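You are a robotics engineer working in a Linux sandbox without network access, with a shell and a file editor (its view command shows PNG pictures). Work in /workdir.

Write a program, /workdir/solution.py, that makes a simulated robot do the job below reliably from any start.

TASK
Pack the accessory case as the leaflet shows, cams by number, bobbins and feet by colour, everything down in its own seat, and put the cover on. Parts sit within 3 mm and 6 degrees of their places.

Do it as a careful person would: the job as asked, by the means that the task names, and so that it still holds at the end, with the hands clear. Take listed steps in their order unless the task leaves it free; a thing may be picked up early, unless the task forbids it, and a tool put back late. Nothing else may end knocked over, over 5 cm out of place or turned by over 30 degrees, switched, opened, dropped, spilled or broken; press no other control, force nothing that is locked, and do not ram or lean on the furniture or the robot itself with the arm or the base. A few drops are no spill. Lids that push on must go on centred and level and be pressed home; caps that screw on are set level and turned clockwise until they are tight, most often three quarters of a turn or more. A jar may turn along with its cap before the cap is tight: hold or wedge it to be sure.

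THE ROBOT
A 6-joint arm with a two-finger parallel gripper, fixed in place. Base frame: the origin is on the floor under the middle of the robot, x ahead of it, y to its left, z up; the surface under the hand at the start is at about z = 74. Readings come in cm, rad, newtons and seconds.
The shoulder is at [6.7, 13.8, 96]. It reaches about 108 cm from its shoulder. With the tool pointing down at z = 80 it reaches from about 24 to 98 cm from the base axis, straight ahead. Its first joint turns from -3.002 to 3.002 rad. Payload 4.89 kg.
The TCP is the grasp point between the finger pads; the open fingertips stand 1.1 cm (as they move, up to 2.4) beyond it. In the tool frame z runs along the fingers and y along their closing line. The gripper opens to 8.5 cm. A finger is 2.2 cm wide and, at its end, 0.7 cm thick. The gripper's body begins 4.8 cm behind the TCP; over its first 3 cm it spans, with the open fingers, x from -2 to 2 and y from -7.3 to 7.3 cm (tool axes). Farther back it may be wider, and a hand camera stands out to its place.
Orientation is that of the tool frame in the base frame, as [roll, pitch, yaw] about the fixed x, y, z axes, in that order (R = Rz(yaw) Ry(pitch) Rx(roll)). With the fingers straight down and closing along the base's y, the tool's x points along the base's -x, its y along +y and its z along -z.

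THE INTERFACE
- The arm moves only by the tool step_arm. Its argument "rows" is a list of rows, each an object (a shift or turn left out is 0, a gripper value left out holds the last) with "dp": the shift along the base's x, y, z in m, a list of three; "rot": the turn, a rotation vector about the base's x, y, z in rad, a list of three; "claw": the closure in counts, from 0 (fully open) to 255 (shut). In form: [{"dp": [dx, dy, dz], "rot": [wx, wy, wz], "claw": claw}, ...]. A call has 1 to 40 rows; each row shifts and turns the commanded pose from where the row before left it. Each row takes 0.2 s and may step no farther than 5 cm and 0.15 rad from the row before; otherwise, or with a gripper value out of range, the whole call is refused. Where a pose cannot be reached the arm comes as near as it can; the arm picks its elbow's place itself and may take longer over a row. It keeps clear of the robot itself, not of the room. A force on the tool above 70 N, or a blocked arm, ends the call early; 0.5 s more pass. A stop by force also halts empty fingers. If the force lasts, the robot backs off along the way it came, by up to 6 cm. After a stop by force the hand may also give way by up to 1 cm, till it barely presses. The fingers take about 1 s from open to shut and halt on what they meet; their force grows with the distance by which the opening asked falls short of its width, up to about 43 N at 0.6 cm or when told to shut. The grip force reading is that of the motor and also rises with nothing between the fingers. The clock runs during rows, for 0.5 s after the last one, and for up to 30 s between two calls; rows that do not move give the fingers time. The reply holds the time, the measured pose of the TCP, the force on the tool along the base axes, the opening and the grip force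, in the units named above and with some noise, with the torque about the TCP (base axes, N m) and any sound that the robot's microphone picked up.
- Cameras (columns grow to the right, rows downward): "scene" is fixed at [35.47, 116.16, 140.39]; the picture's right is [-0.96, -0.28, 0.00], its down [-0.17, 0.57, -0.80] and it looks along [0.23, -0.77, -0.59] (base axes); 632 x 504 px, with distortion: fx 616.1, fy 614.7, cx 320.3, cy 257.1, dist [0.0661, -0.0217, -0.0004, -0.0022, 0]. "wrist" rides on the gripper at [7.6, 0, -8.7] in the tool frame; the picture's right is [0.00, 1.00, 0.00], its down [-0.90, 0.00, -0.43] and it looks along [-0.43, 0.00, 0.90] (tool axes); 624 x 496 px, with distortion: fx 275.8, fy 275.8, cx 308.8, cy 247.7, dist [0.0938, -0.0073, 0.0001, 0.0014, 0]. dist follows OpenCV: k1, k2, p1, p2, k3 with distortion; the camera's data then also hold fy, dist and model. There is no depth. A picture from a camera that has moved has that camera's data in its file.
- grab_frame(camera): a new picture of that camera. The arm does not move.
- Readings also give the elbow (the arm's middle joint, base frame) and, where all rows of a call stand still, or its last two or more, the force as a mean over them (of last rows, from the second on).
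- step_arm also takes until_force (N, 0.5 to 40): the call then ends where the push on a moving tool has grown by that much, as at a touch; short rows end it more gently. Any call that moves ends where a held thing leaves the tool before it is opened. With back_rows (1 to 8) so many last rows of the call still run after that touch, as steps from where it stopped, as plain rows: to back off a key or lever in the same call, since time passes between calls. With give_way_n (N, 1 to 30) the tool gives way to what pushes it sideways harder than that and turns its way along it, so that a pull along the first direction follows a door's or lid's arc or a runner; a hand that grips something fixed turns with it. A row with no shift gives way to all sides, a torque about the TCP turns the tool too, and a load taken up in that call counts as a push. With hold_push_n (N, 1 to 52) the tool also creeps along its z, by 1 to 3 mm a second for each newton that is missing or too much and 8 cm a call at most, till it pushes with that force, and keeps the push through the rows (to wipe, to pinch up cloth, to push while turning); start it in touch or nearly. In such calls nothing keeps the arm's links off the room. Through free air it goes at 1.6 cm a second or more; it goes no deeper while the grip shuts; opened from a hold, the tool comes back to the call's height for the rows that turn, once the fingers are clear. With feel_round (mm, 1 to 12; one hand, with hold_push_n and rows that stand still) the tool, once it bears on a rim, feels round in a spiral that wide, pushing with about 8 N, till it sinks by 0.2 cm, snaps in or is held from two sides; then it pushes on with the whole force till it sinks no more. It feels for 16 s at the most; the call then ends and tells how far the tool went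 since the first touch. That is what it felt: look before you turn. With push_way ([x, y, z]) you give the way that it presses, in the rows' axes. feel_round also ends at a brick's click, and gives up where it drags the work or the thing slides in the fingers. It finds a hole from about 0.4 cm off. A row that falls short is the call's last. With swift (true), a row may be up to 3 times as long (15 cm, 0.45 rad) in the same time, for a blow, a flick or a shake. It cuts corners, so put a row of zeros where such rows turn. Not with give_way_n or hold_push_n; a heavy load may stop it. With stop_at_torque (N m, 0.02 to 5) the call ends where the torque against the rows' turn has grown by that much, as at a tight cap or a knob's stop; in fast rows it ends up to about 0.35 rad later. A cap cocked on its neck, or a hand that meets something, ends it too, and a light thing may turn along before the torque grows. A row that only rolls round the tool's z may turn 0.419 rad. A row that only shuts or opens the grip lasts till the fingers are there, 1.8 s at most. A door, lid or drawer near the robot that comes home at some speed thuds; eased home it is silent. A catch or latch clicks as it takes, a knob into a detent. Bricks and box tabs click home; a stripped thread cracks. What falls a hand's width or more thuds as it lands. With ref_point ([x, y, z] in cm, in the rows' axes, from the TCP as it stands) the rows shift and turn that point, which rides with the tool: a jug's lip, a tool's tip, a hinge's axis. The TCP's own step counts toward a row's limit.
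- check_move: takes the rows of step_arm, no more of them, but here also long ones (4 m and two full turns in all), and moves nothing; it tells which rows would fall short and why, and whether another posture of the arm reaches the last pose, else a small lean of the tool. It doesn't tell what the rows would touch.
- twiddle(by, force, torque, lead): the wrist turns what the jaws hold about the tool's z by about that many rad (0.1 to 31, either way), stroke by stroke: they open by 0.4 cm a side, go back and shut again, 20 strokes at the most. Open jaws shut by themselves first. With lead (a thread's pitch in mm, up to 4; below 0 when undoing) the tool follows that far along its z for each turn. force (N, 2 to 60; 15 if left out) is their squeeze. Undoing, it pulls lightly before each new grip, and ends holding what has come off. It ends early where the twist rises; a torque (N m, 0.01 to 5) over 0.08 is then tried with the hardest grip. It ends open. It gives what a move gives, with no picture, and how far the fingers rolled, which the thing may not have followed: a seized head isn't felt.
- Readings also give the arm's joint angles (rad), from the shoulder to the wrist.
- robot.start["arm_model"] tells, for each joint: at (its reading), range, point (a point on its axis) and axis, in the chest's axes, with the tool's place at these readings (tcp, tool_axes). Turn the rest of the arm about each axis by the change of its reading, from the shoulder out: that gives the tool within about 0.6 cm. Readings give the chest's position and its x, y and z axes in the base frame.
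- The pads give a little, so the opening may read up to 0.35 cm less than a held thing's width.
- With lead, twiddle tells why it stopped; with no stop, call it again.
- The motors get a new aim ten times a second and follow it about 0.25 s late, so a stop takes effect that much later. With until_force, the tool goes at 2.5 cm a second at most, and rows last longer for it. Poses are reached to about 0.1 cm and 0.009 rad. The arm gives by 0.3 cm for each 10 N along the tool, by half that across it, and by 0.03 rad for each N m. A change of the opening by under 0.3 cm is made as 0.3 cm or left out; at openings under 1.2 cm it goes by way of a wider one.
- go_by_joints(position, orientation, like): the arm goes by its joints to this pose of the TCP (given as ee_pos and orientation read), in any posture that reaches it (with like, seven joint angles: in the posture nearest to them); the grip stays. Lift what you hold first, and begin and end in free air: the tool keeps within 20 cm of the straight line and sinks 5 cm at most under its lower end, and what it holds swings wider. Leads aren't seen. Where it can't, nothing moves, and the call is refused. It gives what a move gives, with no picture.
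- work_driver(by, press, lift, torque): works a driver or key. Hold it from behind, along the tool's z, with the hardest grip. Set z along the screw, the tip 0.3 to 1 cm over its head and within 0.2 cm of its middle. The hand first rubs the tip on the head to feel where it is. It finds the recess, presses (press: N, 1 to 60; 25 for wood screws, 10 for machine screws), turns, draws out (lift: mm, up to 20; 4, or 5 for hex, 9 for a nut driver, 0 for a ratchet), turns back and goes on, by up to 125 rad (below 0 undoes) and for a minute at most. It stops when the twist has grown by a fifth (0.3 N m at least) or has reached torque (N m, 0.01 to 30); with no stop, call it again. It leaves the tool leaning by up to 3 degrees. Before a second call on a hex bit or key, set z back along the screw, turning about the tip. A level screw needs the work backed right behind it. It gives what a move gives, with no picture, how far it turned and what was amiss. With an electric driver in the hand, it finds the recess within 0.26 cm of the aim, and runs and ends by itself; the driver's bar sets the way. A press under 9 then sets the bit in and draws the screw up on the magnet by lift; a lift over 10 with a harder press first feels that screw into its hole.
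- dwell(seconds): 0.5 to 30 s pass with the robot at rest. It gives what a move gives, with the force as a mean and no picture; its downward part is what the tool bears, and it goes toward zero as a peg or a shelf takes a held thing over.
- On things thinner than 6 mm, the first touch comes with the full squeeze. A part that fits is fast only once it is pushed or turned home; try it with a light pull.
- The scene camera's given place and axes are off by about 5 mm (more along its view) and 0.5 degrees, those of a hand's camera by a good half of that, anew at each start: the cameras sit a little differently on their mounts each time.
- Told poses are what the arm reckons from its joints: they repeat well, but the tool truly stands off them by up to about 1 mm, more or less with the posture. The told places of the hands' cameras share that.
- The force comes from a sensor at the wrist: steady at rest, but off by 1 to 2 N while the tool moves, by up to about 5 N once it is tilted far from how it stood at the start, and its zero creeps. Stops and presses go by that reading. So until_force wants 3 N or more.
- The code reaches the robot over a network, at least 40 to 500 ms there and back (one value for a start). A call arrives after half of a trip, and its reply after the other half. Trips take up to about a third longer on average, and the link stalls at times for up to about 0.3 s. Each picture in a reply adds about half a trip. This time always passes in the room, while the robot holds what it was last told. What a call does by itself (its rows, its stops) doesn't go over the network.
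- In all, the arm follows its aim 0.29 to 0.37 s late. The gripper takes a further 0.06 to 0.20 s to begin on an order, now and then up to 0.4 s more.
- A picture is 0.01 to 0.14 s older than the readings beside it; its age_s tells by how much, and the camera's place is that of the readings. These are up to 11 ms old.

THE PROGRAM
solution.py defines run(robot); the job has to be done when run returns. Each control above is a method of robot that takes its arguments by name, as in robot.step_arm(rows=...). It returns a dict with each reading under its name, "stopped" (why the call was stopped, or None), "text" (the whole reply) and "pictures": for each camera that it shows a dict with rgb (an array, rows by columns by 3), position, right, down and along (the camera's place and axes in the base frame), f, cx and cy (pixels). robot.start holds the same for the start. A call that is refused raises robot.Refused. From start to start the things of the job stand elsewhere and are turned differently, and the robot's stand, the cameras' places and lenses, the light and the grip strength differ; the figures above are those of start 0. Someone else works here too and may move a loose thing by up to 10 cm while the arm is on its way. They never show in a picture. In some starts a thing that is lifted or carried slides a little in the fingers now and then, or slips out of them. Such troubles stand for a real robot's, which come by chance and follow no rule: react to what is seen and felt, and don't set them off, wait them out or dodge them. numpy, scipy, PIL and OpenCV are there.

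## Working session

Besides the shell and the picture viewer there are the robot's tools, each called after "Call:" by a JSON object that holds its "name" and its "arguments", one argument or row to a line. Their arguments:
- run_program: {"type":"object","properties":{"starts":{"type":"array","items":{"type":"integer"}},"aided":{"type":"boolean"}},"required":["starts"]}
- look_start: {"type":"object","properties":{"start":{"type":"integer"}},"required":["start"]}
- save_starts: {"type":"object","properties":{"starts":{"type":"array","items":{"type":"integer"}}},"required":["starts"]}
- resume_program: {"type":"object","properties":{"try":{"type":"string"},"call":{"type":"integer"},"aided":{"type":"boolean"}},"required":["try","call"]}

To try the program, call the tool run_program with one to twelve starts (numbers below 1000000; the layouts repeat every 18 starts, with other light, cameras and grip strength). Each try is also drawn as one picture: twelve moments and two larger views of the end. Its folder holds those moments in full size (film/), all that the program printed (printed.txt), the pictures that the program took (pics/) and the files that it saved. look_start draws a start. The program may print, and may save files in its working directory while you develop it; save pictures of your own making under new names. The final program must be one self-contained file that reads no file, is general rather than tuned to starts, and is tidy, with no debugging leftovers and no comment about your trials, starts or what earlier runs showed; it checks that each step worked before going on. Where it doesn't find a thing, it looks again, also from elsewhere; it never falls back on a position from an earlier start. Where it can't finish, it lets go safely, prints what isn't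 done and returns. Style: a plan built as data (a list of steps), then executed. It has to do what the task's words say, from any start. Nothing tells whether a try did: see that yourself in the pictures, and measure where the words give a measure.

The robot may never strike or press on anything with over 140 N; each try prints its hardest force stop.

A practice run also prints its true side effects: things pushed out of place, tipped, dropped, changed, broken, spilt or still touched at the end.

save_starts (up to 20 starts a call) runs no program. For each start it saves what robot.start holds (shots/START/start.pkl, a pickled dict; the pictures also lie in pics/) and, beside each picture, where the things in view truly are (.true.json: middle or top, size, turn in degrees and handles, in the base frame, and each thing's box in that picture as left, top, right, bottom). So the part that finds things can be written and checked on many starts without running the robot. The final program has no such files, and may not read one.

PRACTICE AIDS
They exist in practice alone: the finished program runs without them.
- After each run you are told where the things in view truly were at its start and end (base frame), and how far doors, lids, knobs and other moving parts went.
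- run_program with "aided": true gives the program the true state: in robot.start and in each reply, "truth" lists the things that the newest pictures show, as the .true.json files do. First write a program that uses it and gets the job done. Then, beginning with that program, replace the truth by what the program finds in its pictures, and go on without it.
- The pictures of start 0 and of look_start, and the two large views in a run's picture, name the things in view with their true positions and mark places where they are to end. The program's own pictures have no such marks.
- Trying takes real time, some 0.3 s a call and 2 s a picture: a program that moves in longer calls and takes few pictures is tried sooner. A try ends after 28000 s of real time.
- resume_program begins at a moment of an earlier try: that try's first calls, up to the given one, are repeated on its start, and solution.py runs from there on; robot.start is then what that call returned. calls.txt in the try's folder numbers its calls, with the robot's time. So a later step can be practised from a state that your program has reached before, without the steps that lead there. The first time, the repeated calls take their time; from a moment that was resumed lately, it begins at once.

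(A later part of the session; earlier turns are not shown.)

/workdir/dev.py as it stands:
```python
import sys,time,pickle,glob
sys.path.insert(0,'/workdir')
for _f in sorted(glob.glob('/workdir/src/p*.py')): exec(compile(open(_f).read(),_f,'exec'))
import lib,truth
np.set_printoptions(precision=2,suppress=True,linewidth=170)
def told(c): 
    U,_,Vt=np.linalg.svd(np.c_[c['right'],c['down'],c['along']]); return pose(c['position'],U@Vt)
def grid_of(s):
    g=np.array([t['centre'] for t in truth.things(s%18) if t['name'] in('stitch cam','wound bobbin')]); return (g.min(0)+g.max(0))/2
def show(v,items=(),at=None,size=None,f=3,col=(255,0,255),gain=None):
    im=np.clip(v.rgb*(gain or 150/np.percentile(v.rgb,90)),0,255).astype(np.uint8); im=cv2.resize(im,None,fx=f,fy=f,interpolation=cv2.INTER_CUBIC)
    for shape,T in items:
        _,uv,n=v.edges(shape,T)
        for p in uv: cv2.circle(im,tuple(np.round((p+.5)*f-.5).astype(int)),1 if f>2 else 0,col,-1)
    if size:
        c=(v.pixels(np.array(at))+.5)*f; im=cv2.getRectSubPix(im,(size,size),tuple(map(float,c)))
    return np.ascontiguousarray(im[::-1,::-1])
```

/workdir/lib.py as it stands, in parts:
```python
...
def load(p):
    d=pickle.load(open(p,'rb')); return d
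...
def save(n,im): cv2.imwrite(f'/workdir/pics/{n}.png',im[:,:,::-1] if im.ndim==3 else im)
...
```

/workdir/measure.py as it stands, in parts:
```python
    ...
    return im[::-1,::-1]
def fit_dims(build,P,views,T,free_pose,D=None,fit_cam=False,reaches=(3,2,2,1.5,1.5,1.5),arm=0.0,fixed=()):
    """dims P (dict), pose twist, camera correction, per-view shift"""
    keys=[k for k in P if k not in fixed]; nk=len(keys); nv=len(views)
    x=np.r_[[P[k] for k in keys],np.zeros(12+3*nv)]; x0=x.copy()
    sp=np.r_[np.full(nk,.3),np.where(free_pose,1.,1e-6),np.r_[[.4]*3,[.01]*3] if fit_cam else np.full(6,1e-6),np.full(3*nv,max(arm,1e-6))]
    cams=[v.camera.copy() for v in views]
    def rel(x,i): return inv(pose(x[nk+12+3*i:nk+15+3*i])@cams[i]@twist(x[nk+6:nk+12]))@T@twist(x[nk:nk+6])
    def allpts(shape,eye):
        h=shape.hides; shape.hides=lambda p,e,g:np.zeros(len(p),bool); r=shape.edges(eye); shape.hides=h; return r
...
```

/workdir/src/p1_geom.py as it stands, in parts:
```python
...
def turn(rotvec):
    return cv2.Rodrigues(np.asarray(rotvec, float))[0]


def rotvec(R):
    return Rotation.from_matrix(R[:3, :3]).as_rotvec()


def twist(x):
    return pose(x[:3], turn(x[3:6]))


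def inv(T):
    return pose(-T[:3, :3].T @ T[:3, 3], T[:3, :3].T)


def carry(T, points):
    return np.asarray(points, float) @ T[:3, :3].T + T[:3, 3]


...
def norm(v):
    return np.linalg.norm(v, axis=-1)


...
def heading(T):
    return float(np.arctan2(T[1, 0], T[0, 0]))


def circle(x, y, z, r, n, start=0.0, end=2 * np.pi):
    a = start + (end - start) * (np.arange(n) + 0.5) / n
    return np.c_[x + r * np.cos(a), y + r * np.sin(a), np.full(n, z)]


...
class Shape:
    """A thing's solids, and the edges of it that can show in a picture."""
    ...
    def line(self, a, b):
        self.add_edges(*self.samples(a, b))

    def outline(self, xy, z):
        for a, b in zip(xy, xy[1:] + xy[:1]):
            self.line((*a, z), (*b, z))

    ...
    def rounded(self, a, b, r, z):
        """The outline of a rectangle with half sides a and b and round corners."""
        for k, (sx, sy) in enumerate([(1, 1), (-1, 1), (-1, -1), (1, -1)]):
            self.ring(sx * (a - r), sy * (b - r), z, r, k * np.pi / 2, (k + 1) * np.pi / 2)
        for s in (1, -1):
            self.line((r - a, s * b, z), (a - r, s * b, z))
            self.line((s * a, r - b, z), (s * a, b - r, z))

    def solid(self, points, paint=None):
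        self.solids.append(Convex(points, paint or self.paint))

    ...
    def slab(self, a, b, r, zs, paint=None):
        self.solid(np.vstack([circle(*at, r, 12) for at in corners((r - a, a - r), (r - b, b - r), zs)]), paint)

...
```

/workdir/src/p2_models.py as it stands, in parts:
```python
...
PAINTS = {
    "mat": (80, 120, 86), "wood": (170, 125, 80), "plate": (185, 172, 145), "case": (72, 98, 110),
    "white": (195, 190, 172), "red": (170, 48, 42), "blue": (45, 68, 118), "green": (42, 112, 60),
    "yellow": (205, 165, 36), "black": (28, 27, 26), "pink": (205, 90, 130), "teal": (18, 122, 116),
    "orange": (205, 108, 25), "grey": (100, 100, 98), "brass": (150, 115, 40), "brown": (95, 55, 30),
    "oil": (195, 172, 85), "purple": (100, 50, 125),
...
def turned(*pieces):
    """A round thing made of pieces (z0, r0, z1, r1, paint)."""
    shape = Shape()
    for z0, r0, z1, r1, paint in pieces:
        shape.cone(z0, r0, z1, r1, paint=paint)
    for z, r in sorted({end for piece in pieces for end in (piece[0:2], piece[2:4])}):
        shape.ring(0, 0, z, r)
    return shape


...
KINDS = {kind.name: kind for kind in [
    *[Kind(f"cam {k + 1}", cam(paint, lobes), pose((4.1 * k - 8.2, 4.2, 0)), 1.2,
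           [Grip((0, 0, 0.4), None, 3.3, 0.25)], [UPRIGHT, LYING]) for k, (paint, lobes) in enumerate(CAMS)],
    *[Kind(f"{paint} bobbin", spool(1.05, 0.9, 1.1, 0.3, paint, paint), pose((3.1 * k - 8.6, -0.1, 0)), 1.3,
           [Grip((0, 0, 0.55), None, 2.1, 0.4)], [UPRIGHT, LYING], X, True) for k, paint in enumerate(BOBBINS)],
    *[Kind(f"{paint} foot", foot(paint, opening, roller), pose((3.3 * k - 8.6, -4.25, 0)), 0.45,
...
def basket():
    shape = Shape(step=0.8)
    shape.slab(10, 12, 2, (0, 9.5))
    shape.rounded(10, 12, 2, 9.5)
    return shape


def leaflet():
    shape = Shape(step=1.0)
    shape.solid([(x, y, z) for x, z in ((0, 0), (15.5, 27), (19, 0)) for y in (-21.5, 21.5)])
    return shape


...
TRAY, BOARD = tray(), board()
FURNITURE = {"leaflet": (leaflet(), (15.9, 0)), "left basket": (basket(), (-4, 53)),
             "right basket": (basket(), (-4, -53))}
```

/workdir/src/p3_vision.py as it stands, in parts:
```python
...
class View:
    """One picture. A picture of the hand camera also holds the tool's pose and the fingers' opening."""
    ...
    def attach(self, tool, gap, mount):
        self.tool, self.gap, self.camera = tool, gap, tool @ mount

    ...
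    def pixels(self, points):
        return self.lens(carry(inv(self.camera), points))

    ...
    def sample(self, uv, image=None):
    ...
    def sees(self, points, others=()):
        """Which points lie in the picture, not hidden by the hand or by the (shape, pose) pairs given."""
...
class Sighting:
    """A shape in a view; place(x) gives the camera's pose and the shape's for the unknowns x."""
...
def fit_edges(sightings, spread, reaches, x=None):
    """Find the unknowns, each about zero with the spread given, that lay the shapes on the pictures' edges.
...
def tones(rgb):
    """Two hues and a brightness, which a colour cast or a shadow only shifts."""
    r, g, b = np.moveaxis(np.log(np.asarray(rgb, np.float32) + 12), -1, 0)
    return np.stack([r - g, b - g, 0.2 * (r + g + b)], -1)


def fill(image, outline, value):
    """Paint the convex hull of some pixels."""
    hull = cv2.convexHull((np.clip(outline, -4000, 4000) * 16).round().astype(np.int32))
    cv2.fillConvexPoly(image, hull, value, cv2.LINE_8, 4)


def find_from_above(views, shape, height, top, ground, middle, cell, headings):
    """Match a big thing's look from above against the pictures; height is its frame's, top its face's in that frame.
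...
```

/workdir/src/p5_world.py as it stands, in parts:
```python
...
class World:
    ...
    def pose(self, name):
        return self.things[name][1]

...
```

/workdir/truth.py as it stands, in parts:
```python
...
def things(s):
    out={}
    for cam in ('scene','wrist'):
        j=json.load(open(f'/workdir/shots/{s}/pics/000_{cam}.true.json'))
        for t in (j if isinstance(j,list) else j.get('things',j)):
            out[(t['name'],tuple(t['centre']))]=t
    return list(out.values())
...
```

Call:
{"name": "run_program", "arguments": {
  "starts": [8,13,1],
  "aided": true
}}

```text
start 8: the program ran to its end; ended at 81 s after 38 calls; force stops 0; side effects: none; picture: runs/009_start8/film.png
truly, at the start (base frame, cm): stitch cam middle [66.0, 15.5, 76.2], turned -90.0 degrees; stitch cam middle [59.5, 22.5, 76.2], turned -90.0 degrees; stitch cam middle [59.5, 8.5, 76.2], turned -90.0 degrees; stitch cam middle [53.0, 15.5, 76.2], turned -90.0 degrees; stitch cam middle [66.0, 22.5, 76.2], turned -90.0 degrees; wound bobbin middle [53.0, 8.5, 76.2], turned -90.0 degrees; wound bobbin middle [53.0, 22.5, 76.2], turned -90.0 degrees; wound bobbin middle [66.0, 8.5, 76.2], turned -90.0 degrees; wound bobbin middle [59.5, 15.5, 76.2], turned -90.0 degrees; zigzag foot middle [43.1, 46.8, 75.2], turned -174.0 degrees; roller foot middle [44.5, 39.7, 75.2], turned 1.0 degrees; glide foot middle [51.0, 72.2, 76.4], turned -177.0 degrees; waxed thread reel middle [71.0, 32.4, 77.3], turned 41.0 degrees; oiler middle [79.3, 4.5, 77.8], turned 157.0 degrees; needle tube middle [59.3, 2.0, 77.7], turned -95.0 degrees; race brush middle [46.8, 55.6, 74.7], turned 74.0 degrees
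truly, at the end (base frame, cm): stitch cam middle [66.0, 15.5, 76.2], turned -90.0 degrees; stitch cam middle [59.5, 22.5, 76.2], turned -90.0 degrees; stitch cam middle [59.5, 8.5, 76.2], turned -90.0 degrees; stitch cam middle [53.0, 15.5, 76.2], turned -90.0 degrees; stitch cam middle [66.0, 22.5, 76.2], turned -90.0 degrees; wound bobbin middle [53.0, 8.5, 76.2], turned -90.0 degrees; wound bobbin middle [53.0, 22.5, 76.2], turned -90.0 degrees; wound bobbin middle [66.0, 8.5, 76.2], turned -90.0 degrees; wound bobbin middle [59.5, 15.5, 76.2], turned -90.0 degrees; zigzag foot middle [43.1, 46.8, 75.2], turned -174.0 degrees; roller foot middle [44.5, 39.7, 75.2], turned 1.0 degrees; glide foot middle [51.0, 72.2, 76.4], turned -177.0 degrees; waxed thread reel middle [71.0, 32.4, 77.3], turned 41.0 degrees; needle tube middle [59.3, 2.0, 77.7], turned -95.0 degrees; race brush middle [46.8, 55.6, 74.7], turned 74.0 degrees; accessory case cover middle [66.5, 65.5, 80.0], turned -90.0 degrees

start 13: the program ran to its end; ended at 77 s after 39 calls; force stops 0; side effects: none; picture: runs/009_start13/film.png
truly, at the start (base frame, cm): stitch cam middle [86.0, 0.5, 76.2], turned -90.0 degrees; stitch cam middle [79.5, 7.5, 76.2], turned -90.0 degrees; stitch cam middle [79.5, -6.5, 76.2], turned -90.0 degrees; stitch cam middle [73.0, 0.5, 76.2], turned -90.0 degrees; stitch cam middle [86.0, 7.5, 76.2], turned -90.0 degrees; wound bobbin middle [73.0, -6.5, 76.2], turned -90.0 degrees; wound bobbin middle [73.0, 7.5, 76.2], turned -90.0 degrees; wound bobbin middle [86.0, -6.5, 76.2], turned -90.0 degrees; wound bobbin middle [79.5, 0.5, 76.2], turned -90.0 degrees; zigzag foot middle [76.5, 40.8, 76.4], turned 94.0 degrees; roller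 foot middle [73.5, 52.4, 76.4], turned -90.0 degrees; glide foot middle [64.6, 40.6, 75.2], turned 137.0 degrees; waxed thread reel middle [96.9, 36.7, 77.3], turned -54.0 degrees; oiler middle [90.8, -1.1, 77.8], turned -178.0 degrees; needle tube middle [96.4, -1.1, 77.7], turned -90.0 degrees; race brush middle [73.7, 60.6, 75.9], turned 13.0 degrees
truly, at the end (base frame, cm): stitch cam middle [86.0, 0.5, 76.2], turned -90.0 degrees; stitch cam middle [79.5, 7.5, 76.2], turned -90.0 degrees; stitch cam middle [79.5, -6.5, 76.2], turned -90.0 degrees; stitch cam middle [73.0, 0.5, 76.2], turned -90.0 degrees; stitch cam middle [86.0, 7.5, 76.2], turned -90.0 degrees; wound bobbin middle [73.0, -6.5, 76.2], turned -90.0 degrees; wound bobbin middle [73.0, 7.5, 76.2], turned -90.0 degrees; wound bobbin middle [86.0, -6.5, 76.2], turned -90.0 degrees; wound bobbin middle [79.5, 0.5, 76.2], turned -90.0 degrees; zigzag foot middle [76.6, 40.8, 76.4], turned 93.0 degrees; roller foot middle [73.5, 52.4, 76.4], turned -90.0 degrees; glide foot middle [64.6, 40.6, 75.2], turned 137.0 degrees; waxed thread reel middle [96.9, 36.7, 77.3], turned -54.0 degrees; oiler middle [90.8, -1.1, 77.8], turned -178.0 degrees; needle tube middle [96.4, -1.1, 77.7], turned -90.0 degrees; race brush middle [73.7, 60.6, 75.9], turned 13.0 degrees

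start 1: the program ran to its end; ended at 83 s after 38 calls; force stops 0; side effects: none; picture: runs/009_start1/film.png
truly, at the start (base frame, cm): stitch cam middle [81.0, -4.5, 76.2], turned -90.0 degrees; stitch cam middle [74.5, 2.5, 76.2], turned -90.0 degrees; stitch cam middle [74.5, -11.5, 76.2], turned -90.0 degrees; stitch cam middle [68.0, -4.5, 76.2], turned -90.0 degrees; stitch cam middle [81.0, 2.5, 76.2], turned -90.0 degrees; wound bobbin middle [68.0, -11.5, 76.2], turned -90.0 degrees; wound bobbin middle [68.0, 2.5, 76.2], turned -90.0 degrees; wound bobbin middle [81.0, -11.5, 76.2], turned -90.0 degrees; wound bobbin middle [74.5, -4.5, 76.2], turned -90.0 degrees; zigzag foot middle [61.8, 25.8, 74.6], turned 122.0 degrees; roller foot middle [66.4, 46.9, 76.4], turned 87.0 degrees; glide foot middle [61.6, 31.0, 75.2], turned -48.0 degrees; waxed thread reel middle [92.4, -0.4, 77.3], turned 41.0 degrees; oiler middle [86.3, -4.7, 77.8], turned 150.0 degrees; needle tube middle [95.4, -13.9, 77.7], turned -11.0 degrees; race brush middle [70.7, 44.2, 75.9], turned -93.0 degrees
truly, at the end (base frame, cm): stitch cam middle [81.0, -4.5, 76.2], turned -90.0 degrees; stitch cam middle [74.5, 2.5, 76.2], turned -90.0 degrees; stitch cam middle [74.5, -11.5, 76.2], turned -90.0 degrees; stitch cam middle [68.0, -4.5, 76.2], turned -90.0 degrees; stitch cam middle [81.0, 2.5, 76.2], turned -90.0 degrees; wound bobbin middle [68.0, -11.5, 76.2], turned -90.0 degrees; wound bobbin middle [68.0, 2.5, 76.2], turned -90.0 degrees; wound bobbin middle [81.0, -11.5, 76.2], turned -90.0 degrees; wound bobbin middle [74.5, -4.5, 76.2], turned -90.0 degrees; zigzag foot middle [61.8, 25.8, 74.6], turned 122.0 degrees; roller foot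 middle [66.4, 46.9, 76.4], turned 87.0 degrees; glide foot middle [61.6, 31.0, 75.2], turned -48.0 degrees; waxed thread reel middle [92.4, -0.4, 77.3], turned 41.0 degrees; oiler middle [86.3, -4.7, 77.8], turned 150.0 degrees; needle tube middle [95.4, -13.9, 77.7], turned -11.0 degrees; race brush middle [70.7, 44.2, 75.9], turned -93.0 degrees
```

```bash
cd /workdir; ls runs
```

```text
002_start1
003_start0
004_start0
005_start0
007_start0
008_start0
009_start1
009_start13
009_start8
```

```bash
cd /workdir && cat >> dev.py <<'E'
def logged(path):
    told_mount,log,t0,t1=pickle.load(open(path,'rb'))
    vs=[]
    for e in log:
        v=View(e[0]); v.attach(v.camera@inv(told_mount),e[1],told_mount); v.tag=e[3] if len(e)>3 else None; v.read=e[2]; vs.append(v)
    return told_mount,vs,t0,t1
E
cat > /tmp/m.py <<'E'
exec(open('/workdir/dev.py').read())
M,vs,t0,t1=logged('runs/009_start13/log.pkl')
ims=[cv2.resize(show(v,f=1),(500,397),interpolation=cv2.INTER_AREA) for v in vs[:9]]
lib.save('t',np.vstack([np.hstack(ims[i:i+3]) for i in (0,3,6)]))
for v in vs: d=inv(v.read)@v.tool; print((d[:3,3]*10).round(1),(rotvec(d)*1000).round(1),end=' | ')
E
python3 /tmp/m.py
```

```text
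[-0.2  0.  -0. ] [ 0.6  1.4 -2. ] | [-0.1 -0.2 -0. ] [ 0.7  1.4 -0.2] | [-0.4  0.2 -0.2] [ 0.9  1.6 -0.4] | [-0.6 -0.   0.2] [ 1.2 -0.1 -1.7] | [-0.5  0.2  0.1] [ 0.9 -0.2 -1.8] | [-0.4  0.  -0.2] [ 1.4  0.3 -1.6] | [-1.3  0.4 -0.2] [-1.  -1.6 -1.9] | [-1.   0.   0.1] [ 0.   0.  -1.3] | [-0.5  0.3 -0.1] [ 0.5  0.1 -0.5] | [-0.1 -0.1  0.1] [ 0.5  1.1 -2. ] | [ 0.4  0.6 -0.1] [ 0.1 -0.1 -1.1] | [-0.8  0.   0.2] [ 2.   0.4 -1. ] | [ 0.3  0.2 -0.2] [ 1.7  0.6 -1.5] | [0.5 0.5 0.1] [ 0.3 -0.2 -1.6] | [-0.4  0.   0. ] [ 1.7 -0.3 -1.8] | [-0.7  0.1 -0. ] [ 2.  -0.5 -0.5] | [0.3 0.7 0.2] [ 1.3  0.6 -2.2] | [0.3 0.4 0. ] [ 0.6 -0.4 -0.7] | [-0.6  0.1  0.2] [ 0.1  0.4 -1. ] | 
```

View /workdir/pics/t.png

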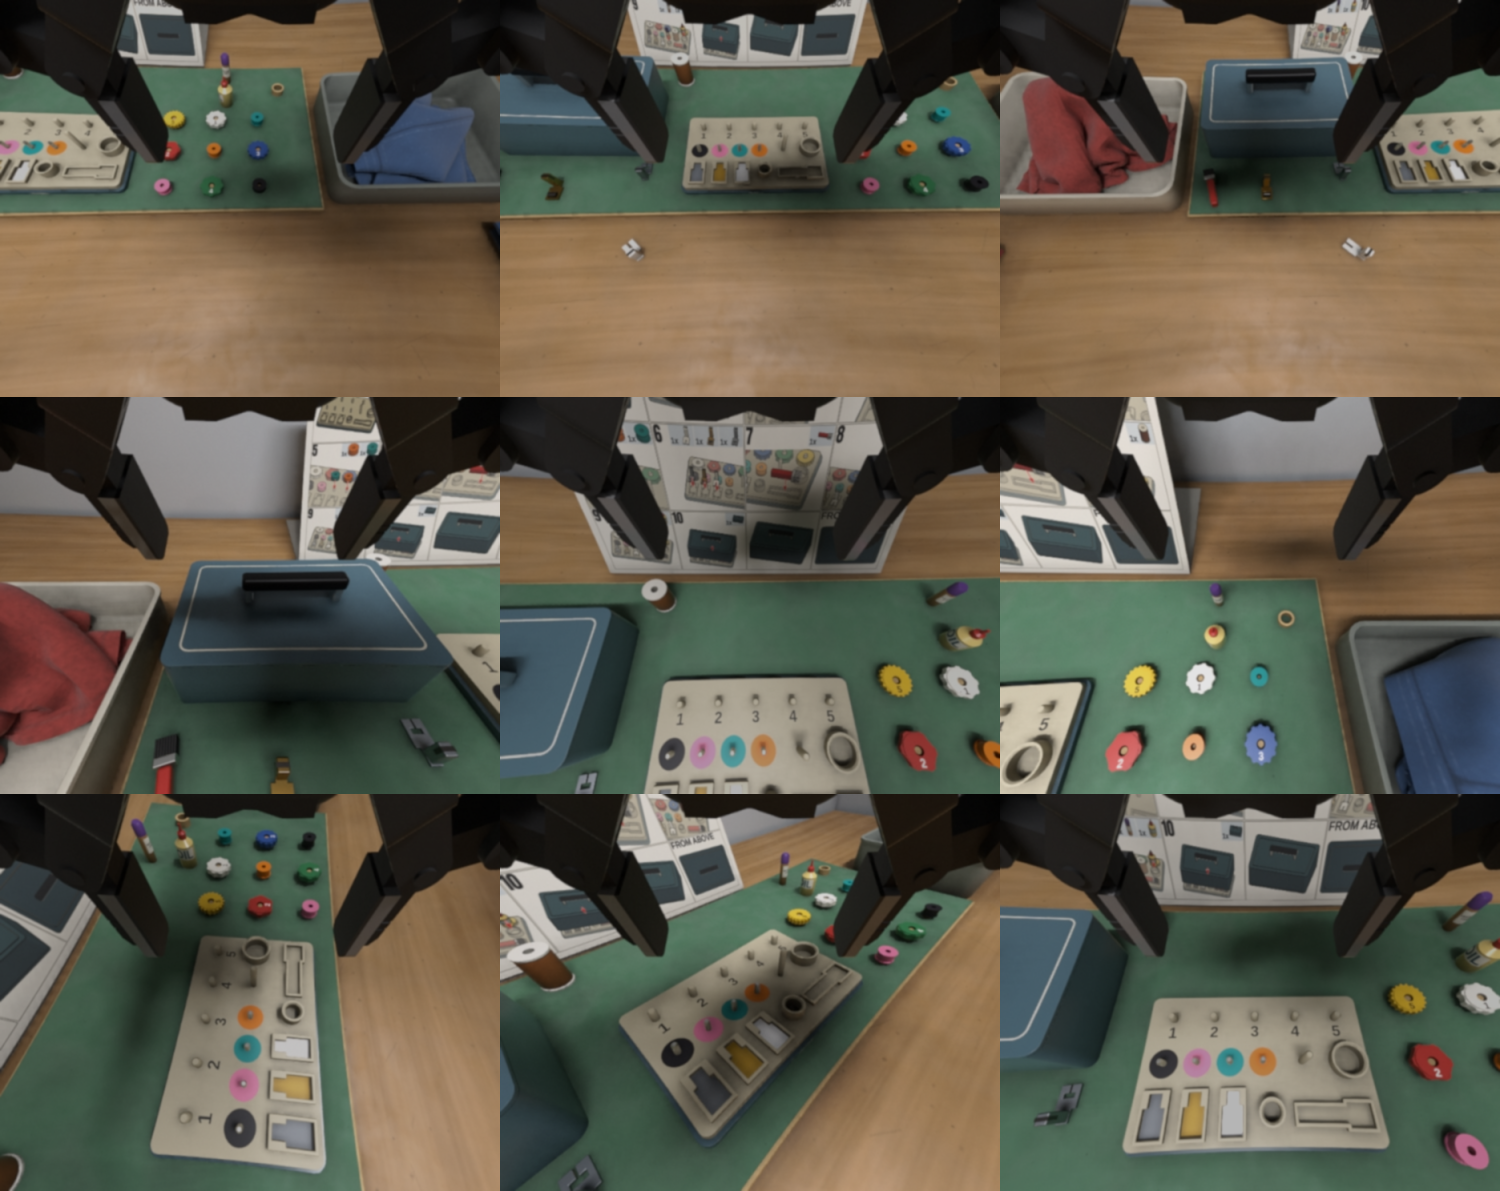

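```bash
cd /workdir && cat > /tmp/m.py <<'E'
exec(open('/workdir/dev.py').read())
ims=[]
for s in (8,13,1):
    M,vs,t0,t1=logged(f'runs/009_start{s}/log.pkl'); g=grid_of(s); t=time.time()
    a,T=find_from_above(vs[6:11],TRAY,76.8,0,'mat',g[:2]+(0,23),0.4,np.arange(-1.8,-1.3,0.03))
    print(s,a,T[:3,3]-g,np.degrees(heading(T)),time.time()-t)
    x,sh,n=fit_edges([Sighting(v,TRAY,lambda x,v=v:(v.camera@twist(x[6:]),T@twist(x))) for v in vs[6:11]],[1,1,.5,1e-6,1e-6,.1,.4,.4,.4,.01,.01,.01],[8,6,4,3,2,2,1.5])
    T=T@twist(x); print(T[:3,3]-g,np.degrees(heading(T)),x[6:9],x[9:]*1000,sh,n,time.time()-t)
    for v in vs: v.attach(v.tool,v.gap,M@twist(x[6:]))
    for v in vs[6:11]:
        y,sh,n=fit_edges([Sighting(v,TRAY,lambda x,v=v:(v.camera,T@twist(x)))],[1,1,1e-6,1e-6,1e-6,.1],[3,2,1.5]); print('  ',y[:2]*10,y[5]*1000,round(sh,2),n,end='')
    print()
    z=T[2,3]-1.6
    b,B=find_from_above(vs[:6],BOARD,z,0,'wood',g[:2]+(0,23),1.0,np.arange(-1.5,1.55,0.05))
    c,C=find_from_above(vs[:6],KINDS['cover'].shape,z,6.6,'mat',g[:2]+(0,23),0.6,np.arange(0,np.pi,0.1))
    print('| %.2f'%b,(B[:3,3]-g)[:2],'%.0f'%np.degrees(heading(B)),'| %.2f'%c,(C[:3,3]-g)[:2],'%.0f'%np.degrees(heading(C)))
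    B=T@pose((0,5.5,-1.6),turn(Z*np.pi/2))
    items=[(BOARD,B),(KINDS['cover'].shape,T@pose((-26.5,7,-1.6)))]+[(sh,B@pose((*at,-1.2))) for sh,at in FURNITURE.values()]
    L=Shape(step=1);L.outline([(0,-21.5),(0,21.5),(19,21.5),(19,-21.5)],0);[L.line((0,y,0),(15.5,y,27)) for y in(-21.5,21.5)]
    items.append((L,B@pose((15.9,0,-1.2))))
    if s==8: ims+=[show(vs[k],items,f=1,col=(255,0,255)) for k in (0,2,3,5)]
lib.save('t',np.vstack([np.hstack(ims[i:i+2]) for i in (0,2)]))
E
python3 /tmp/m.py
```

```text
8 0.7811556458473206 [-0.2 23.2  0.6] -89.38141604040841 0.5238790512084961
[-0.03 23.43  0.56] -90.01738043091763 [ 0.2   0.25 -0.69] [-1.8   3.15  0.3 ] 0.7462203805044312 6088 0.9203822612762451
   [0.21 0.07] -0.05590929645390062 0.74 1188   [-0.    0.03] 0.06691663685723308 0.73 1262   [-0.06 -0.15] 0.2539246339054536 0.82 1196   [-0.01 -0.02] -0.12174422456524626 0.74 1262   [-0.08  0.23] 0.7168762996631374 0.75 1173
| 0.56 [ 5. 24.] 0 | 0.45 [ 7.8 49.4] 92
13 0.8014009594917297 [-0.2 23.6  0.6] -91.10028942580088 0.4536862373352051
[ 0.03 23.38  0.6 ] -89.71866520718693 [-0.11  0.08  0.83] [-1.55  2.11 -3.57] 0.6951742501732734 6020 0.8504400253295898
   [ 0.02 -0.24] -0.009497667218468687 0.7 1192   [-0.09 -0.01] -0.11720633817135948 0.66 1261   [-0.04  0.1 ] -0.3628640878107614 0.79 1179   [-0.02  0.05] -0.18532944984701843 0.69 1217   [ 0.25 -0.06] 0.04552131215312639 0.7 1173
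| 0.45 [ 5. 24.] -3 | 0.36 [ 8.4 49.4] 92
1 0.8192375302314758 [-0.2 23.6  0.6] -89.38141604040841 0.46479296684265137
[-0.09 23.57  0.66] -90.00859719363527 [0.22 0.08 0.41] [ 2.61  5.12 -0.46] 0.7323862322504824 6011 0.8560409545898438
   [-0.    0.08] -0.2877447225870665 0.72 1190   [ 0.04 -0.08] -0.5213256163270164 0.68 1258   [ 0.02 -0.01] 0.06921646868123608 0.81 1181   [-0.04 -0.01] -0.42096529610918487 0.72 1218   [-0.02  0.03] 0.5658409471840147 0.74 1174
| 0.50 [ 5. 24.] 0 | 0.47 [ 7.8 49.4] 92
```

View /workdir/pics/t.png

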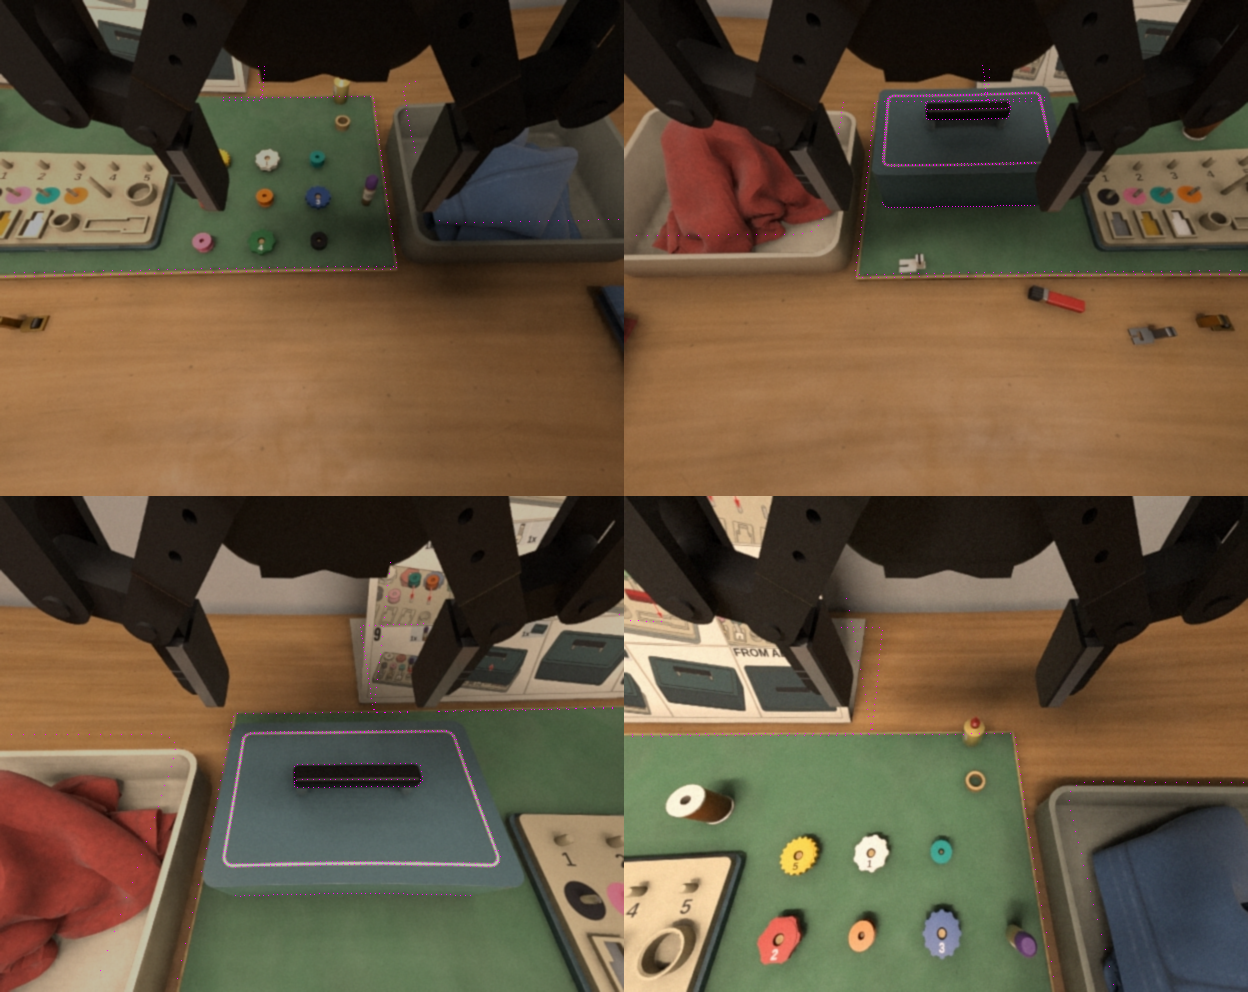

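```bash
cd /workdir && python3 - <<'E'
s=open('measure.py').read()
open('dev.py','a').write(s[s.index('def fit_dims'):]+'''
def calibrated(path,s):
    M,vs,t0,t1=logged(path); g=grid_of(s)
    T=pose(g+(0,23.5,.6),turn(-Z*np.pi/2))
    x,sh,n=fit_edges([Sighting(v,TRAY,lambda x,v=v:(v.camera@twist(x[6:]),T@twist(x))) for v in vs[6:11]],[1,1,.5,1e-6,1e-6,.1,.4,.4,.4,.01,.01,.01],[8,6,4,3,2,2,1.5])
    T=T@twist(x)
    for v in vs: v.attach(v.tool,v.gap,M@twist(x[6:]))
    return T,vs,t0+t1
''')
E
cat > /tmp/m.py <<'E'
exec(open('/workdir/dev.py').read())
def bk(P):
    s=Shape(step=.6); s.rounded(P['a'],P['b'],P['r'],0); s.rounded(P['a']-P['w'],P['b']-P['w'],P['r']-P['w'],0); return s
def lf(P):
    s=Shape(step=.6); s.line((0,-P['w'],0),(0,P['w'],0)); [s.line((0,y,0),(P['k']*20,y,20)) for y in(-P['w'],P['w'])]; return s
ims=[]
for s in (8,13,1):
    T,vs,tr=calibrated(f'runs/009_start{s}/log.pkl',s); B=T@pose((0,5.5,-1.6),turn(Z*np.pi/2)); items=[]
    for y,ks in ((53,(2,3)),(-53,(0,5))):
        P,K,_,_=fit_dims(bk,dict(a=10.5,b=12.5,r=2,w=.7),[vs[k] for k in ks],B@pose((-5.3,y,8.3)),[1,1,1,0,0,0],reaches=(14,10,8,6,4,3,2,2))
        print(P,(inv(B)@K)[:3,3]); items.append((bk(P),K))
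    P,K,_,_=fit_dims(lf,dict(w=21,k=.576),vs[:6],B@pose((16,1,-1.1)),[1,1,0,0,0,1],reaches=(14,10,8,6,4,3,2,2)); print(P,(inv(B)@K)[:3,3]); items.append((lf(P),K))
    if s==1: ims+=[show(vs[k],items,f=2,col=(255,0,255))[::2,::2] for k in (0,2,3,5)]; ims=[cv2.resize(show(vs[k],items,f=3),None,fx=1/3,fy=1/3,interpolation=cv2.INTER_AREA) for k in (0,2,3,5)]
lib.save('t',np.vstack([np.hstack(ims[i:i+2]) for i in (0,2)]))
E
python3 /tmp/m.py
```

```text
n 176 med 0.251 share 0.63
{'a': 10.16, 'b': 12.566, 'r': 1.977, 'w': 0.004} [-5.7  52.27  8.31]
n 175 med 0.374 share 0.532
{'a': 11.008, 'b': 12.456, 'r': 1.868, 'w': 0.502} [ -5.35 -53.49   8.25]
n 324 med 0.574 share 0.535
{'w': 20.846, 'k': 0.579} [15.83  1.81 -1.1 ]
n 234 med 0.348 share 0.647
{'a': 9.938, 'b': 12.482, 'r': 1.803, 'w': 0.01} [-4.81 53.2   6.22]
n 166 med 0.465 share 0.425
{'a': 10.864, 'b': 12.494, 'r': 1.811, 'w': 0.527} [ -5.69 -53.07   8.75]
n 424 med 0.814 share 0.539
{'w': 21.094, 'k': 0.533} [17.27  0.93 -1.1 ]
n 238 med 0.216 share 0.831
{'a': 10.439, 'b': 12.429, 'r': 1.804, 'w': 0.003} [-3.74 53.61  4.83]
n 173 med 0.42 share 0.42
{'a': 10.878, 'b': 12.501, 'r': 1.863, 'w': 0.532} [ -5.51 -52.99   8.81]
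n 387 med 0.383 share 0.544
{'w': 20.402, 'k': 0.559} [16.12  0.51 -1.1 ]
```

View /workdir/pics/t.png

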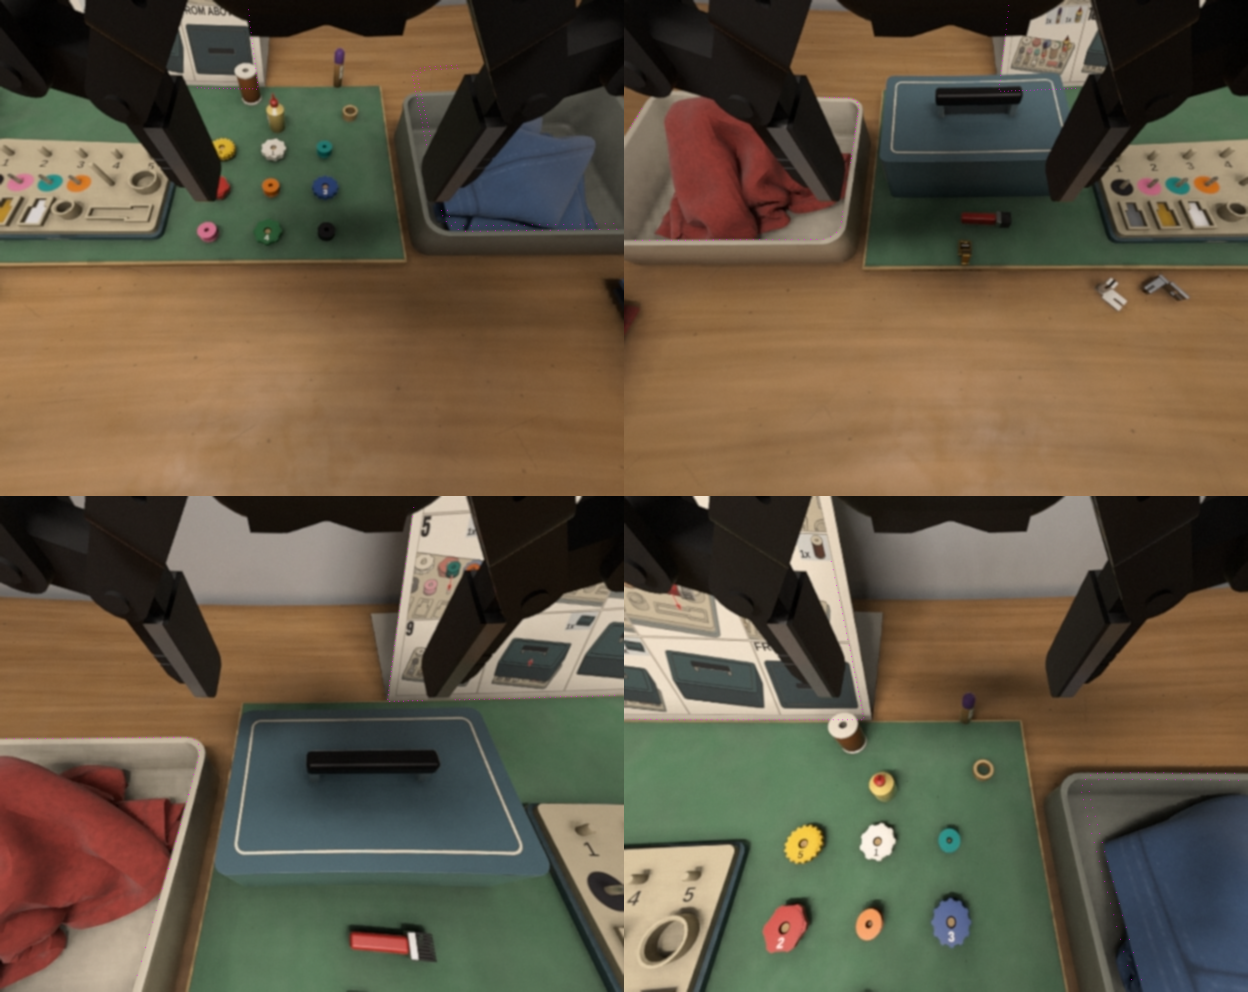

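```bash
cd /workdir && python3 - <<'E'
s=open('src/p2_models.py').read()
s=s.replace('''    shape = Shape(step=0.8)
    shape.slab(10, 12, 2, (0, 9.5))
    shape.rounded(10, 12, 2, 9.5)
''','''    shape = Shape()
    shape.slab(11, 12.6, 1.9, (0, 10.1))
''').replace('''    shape = Shape(step=1.0)
    shape.solid([(x, y, z) for x, z in ((0, 0), (15.5, 27), (19, 0)) for y in (-21.5, 21.5)])''','''    shape = Shape()
    shape.solid([(x, y, z) for x, z in ((0, 0), (15.5, 27), (19, 0)) for y in (-22, 22)])''').replace("(15.9, 0))","(15.7, 1))").replace("(-4, 53)","(-5.5, 53)").replace("(-4, -53)","(-5.5, -53)")
open('src/p2_models.py','w').write(s)
E
cat >> dev.py <<'E'
GRID={'cam 1':(6.5,0),'cam 2':(0,7),'cam 3':(0,-7),'cam 4':(-6.5,0),'cam 5':(6.5,7),'black bobbin':(-6.5,-7),'pink bobbin':(-6.5,7),'teal bobbin':(6.5,-7),'orange bobbin':(0,0)}
NAMES={'zigzag foot':'grey foot','roller foot':'brass foot','glide foot':'white foot','race brush':'brush','waxed thread reel':'reel','oiler':'oiler','needle tube':'needle tube','accessory case cover':'cover'}
def true_places(s):
    g=grid_of(s); out={k:dict(centre=g+(*v,0),yaw=-90,tilt=0) for k,v in GRID.items()}
    for t in truth.things(s%18):
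        if t['name'] in NAMES: out[NAMES[t['name']]]=t
    return out
E
cat > /tmp/m.py <<'E'
exec(open('/workdir/dev.py').read())
import collections
S=collections.defaultdict(list)
for s in (8,13,1):
    T,vs,tr=calibrated(f'runs/009_start{s}/log.pkl',s); g=grid_of(s); off=T[:3,3]-g-(0,23.5,.6)
    pts=carry(T,[(u,v,0) for u in np.arange(-10,10,.5) for v in (-2,1.7,5.8)])
    ref=np.vstack([v.sample(v.pixels(pts[v.sees(pts)])) for v in vs[:11]]); pl=np.median(ref,0); print(s,'plate',pl,np.percentile(ref[:,1],[10,90]))
    gain=np.array(PAINTS['plate'])/pl
    C=[(KINDS['cover'].shape,T@pose((-26.5,7,-1.6)))]
    for v in vs:
        for n,p in (('mat',carry(T,[(u,w,-1.6) for u in np.arange(-12,14,1.) for w in (9,11,13,-8)])),('wood',carry(T,[(u,w,-2.8) for u in np.arange(-35,35,1.5) for w in (-19,-22,-26,-30)]))):
            S[n].append(v.sample(v.pixels(p[v.sees(p,C)]))*gain)
        for n,t in true_places(s).items():
            if t['tilt']: continue
            k=KINDS[n]; P=pose(np.array(t['centre'])+off,turn(Z*np.radians(t['yaw'])))@pose(-k.shape.middle)
            if not v.sees(carry(P,k.shape.vertices),C).all() or norm(v.camera[:3,3]-P[:3,3])>45: continue
            lab=np.zeros(v.rgb.shape[:2],np.uint8)
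            so=sorted(k.shape.solids,key=lambda q:-norm(carry(P,q.middle)-v.camera[:3,3])); ps=sorted({q.paint for q in so})
            for q in so: fill(lab,v.pixels(carry(P,q.points)),ps.index(q.paint)+1)
            for i,p in enumerate(ps):
                m=cv2.erode((lab==i+1).astype(np.uint8),np.ones((5,5)))>0
                if m.any(): S[n+':'+p].append(v.rgb[m]*gain)
pickle.dump(dict(S),open('/tmp/S.pkl','wb'))
ims=[]
for n,a in S.items():
    a=np.vstack(a); a=a[np.random.default_rng(0).permutation(len(a))[:2500]]
    t=tones(a); print('%-22s'%n,np.median(a,0).round(),'lum',np.percentile(a.mean(1),[5,50,95]).round(),end='\n')
    im=np.full((250,250,3),235,np.uint8); cv2.line(im,(100,0),(100,250),(200,200,200)); cv2.line(im,(0,85),(250,85),(200,200,200))
    for bg in ('mat','wood'):
        b=tones(np.vstack(S[bg])[::7])
        for p in b: cv2.circle(im,(int(100+p[0]*90),int(85-p[1]*90)),0,(170,200,255),-1)
    for p,c in zip(t,a): cv2.circle(im,(int(100+p[0]*90),int(85-p[1]*90)),0,tuple(int(min(200,x)) for x in c),-1)
    cv2.putText(im,n,(3,243),0,.45,(0,0,0),1); ims.append(im)
ims+=[ims[0]*0]*(-len(ims)%6)
lib.save('t',np.vstack([np.hstack(ims[i:i+6]) for i in range(0,len(ims),6)]))
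E
python3 /tmp/m.py
```

```text
8 plate [228.5  195.62 150.46] [107.96 237.43]
13 plate [201.07 190.78 167.4 ] [106.95 230.18]
1 plate [174.95 157.82 129.03] [ 93.99 179.54]
mat                    [ 84. 113.  88.] lum [ 36.  95. 119.]
wood                   [180. 141.  98.] lum [105. 140. 162.]
cam 1:white            [206. 208. 195.] lum [107. 205. 244.]
cam 3:blue             [ 98. 114. 156.] lum [ 63. 123. 154.]
cam 4:green            [47. 95. 58.] lum [ 28.  67. 118.]
black bobbin:black     [24. 23. 22.] lum [10. 23. 39.]
pink bobbin:pink       [199. 114. 141.] lum [ 51. 152. 178.]
teal bobbin:teal       [ 45. 135. 129.] lum [ 39. 102. 118.]
orange bobbin:orange   [203. 114.  35.] lum [ 42. 117. 178.]
needle tube:purple     [79. 54. 98.] lum [ 47.  77. 104.]
needle tube:wood       [87. 78. 57.] lum [ 33.  74. 143.]
grey foot:grey         [77. 75. 70.] lum [ 32.  74. 209.]
brass foot:black       [53. 46. 40.] lum [ 18.  46. 142.]
brass foot:brass       [80. 60. 27.] lum [ 27.  56. 169.]
white foot:white       [186. 179. 168.] lum [ 75. 178. 232.]
cam 2:red              [170.  55.  47.] lum [ 35.  91. 143.]
cam 5:yellow           [194. 156.  41.] lum [ 67. 130. 174.]
reel:brown             [66. 43. 21.] lum [18. 43. 63.]
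reel:white             [189. 182. 168.] lum [ 73. 180. 221.]
oiler:oil              [125. 117.  81.] lum [ 44. 108. 191.]
oiler:red              [150.  58.  48.] lum [ 49.  86. 139.]
brush:black            [31. 31. 28.] lum [15. 30. 54.]
brush:red              [120.  40.  33.] lum [ 28.  64. 125.]
brush:grey             [79. 77. 71.] lum [ 34.  76. 239.]
```

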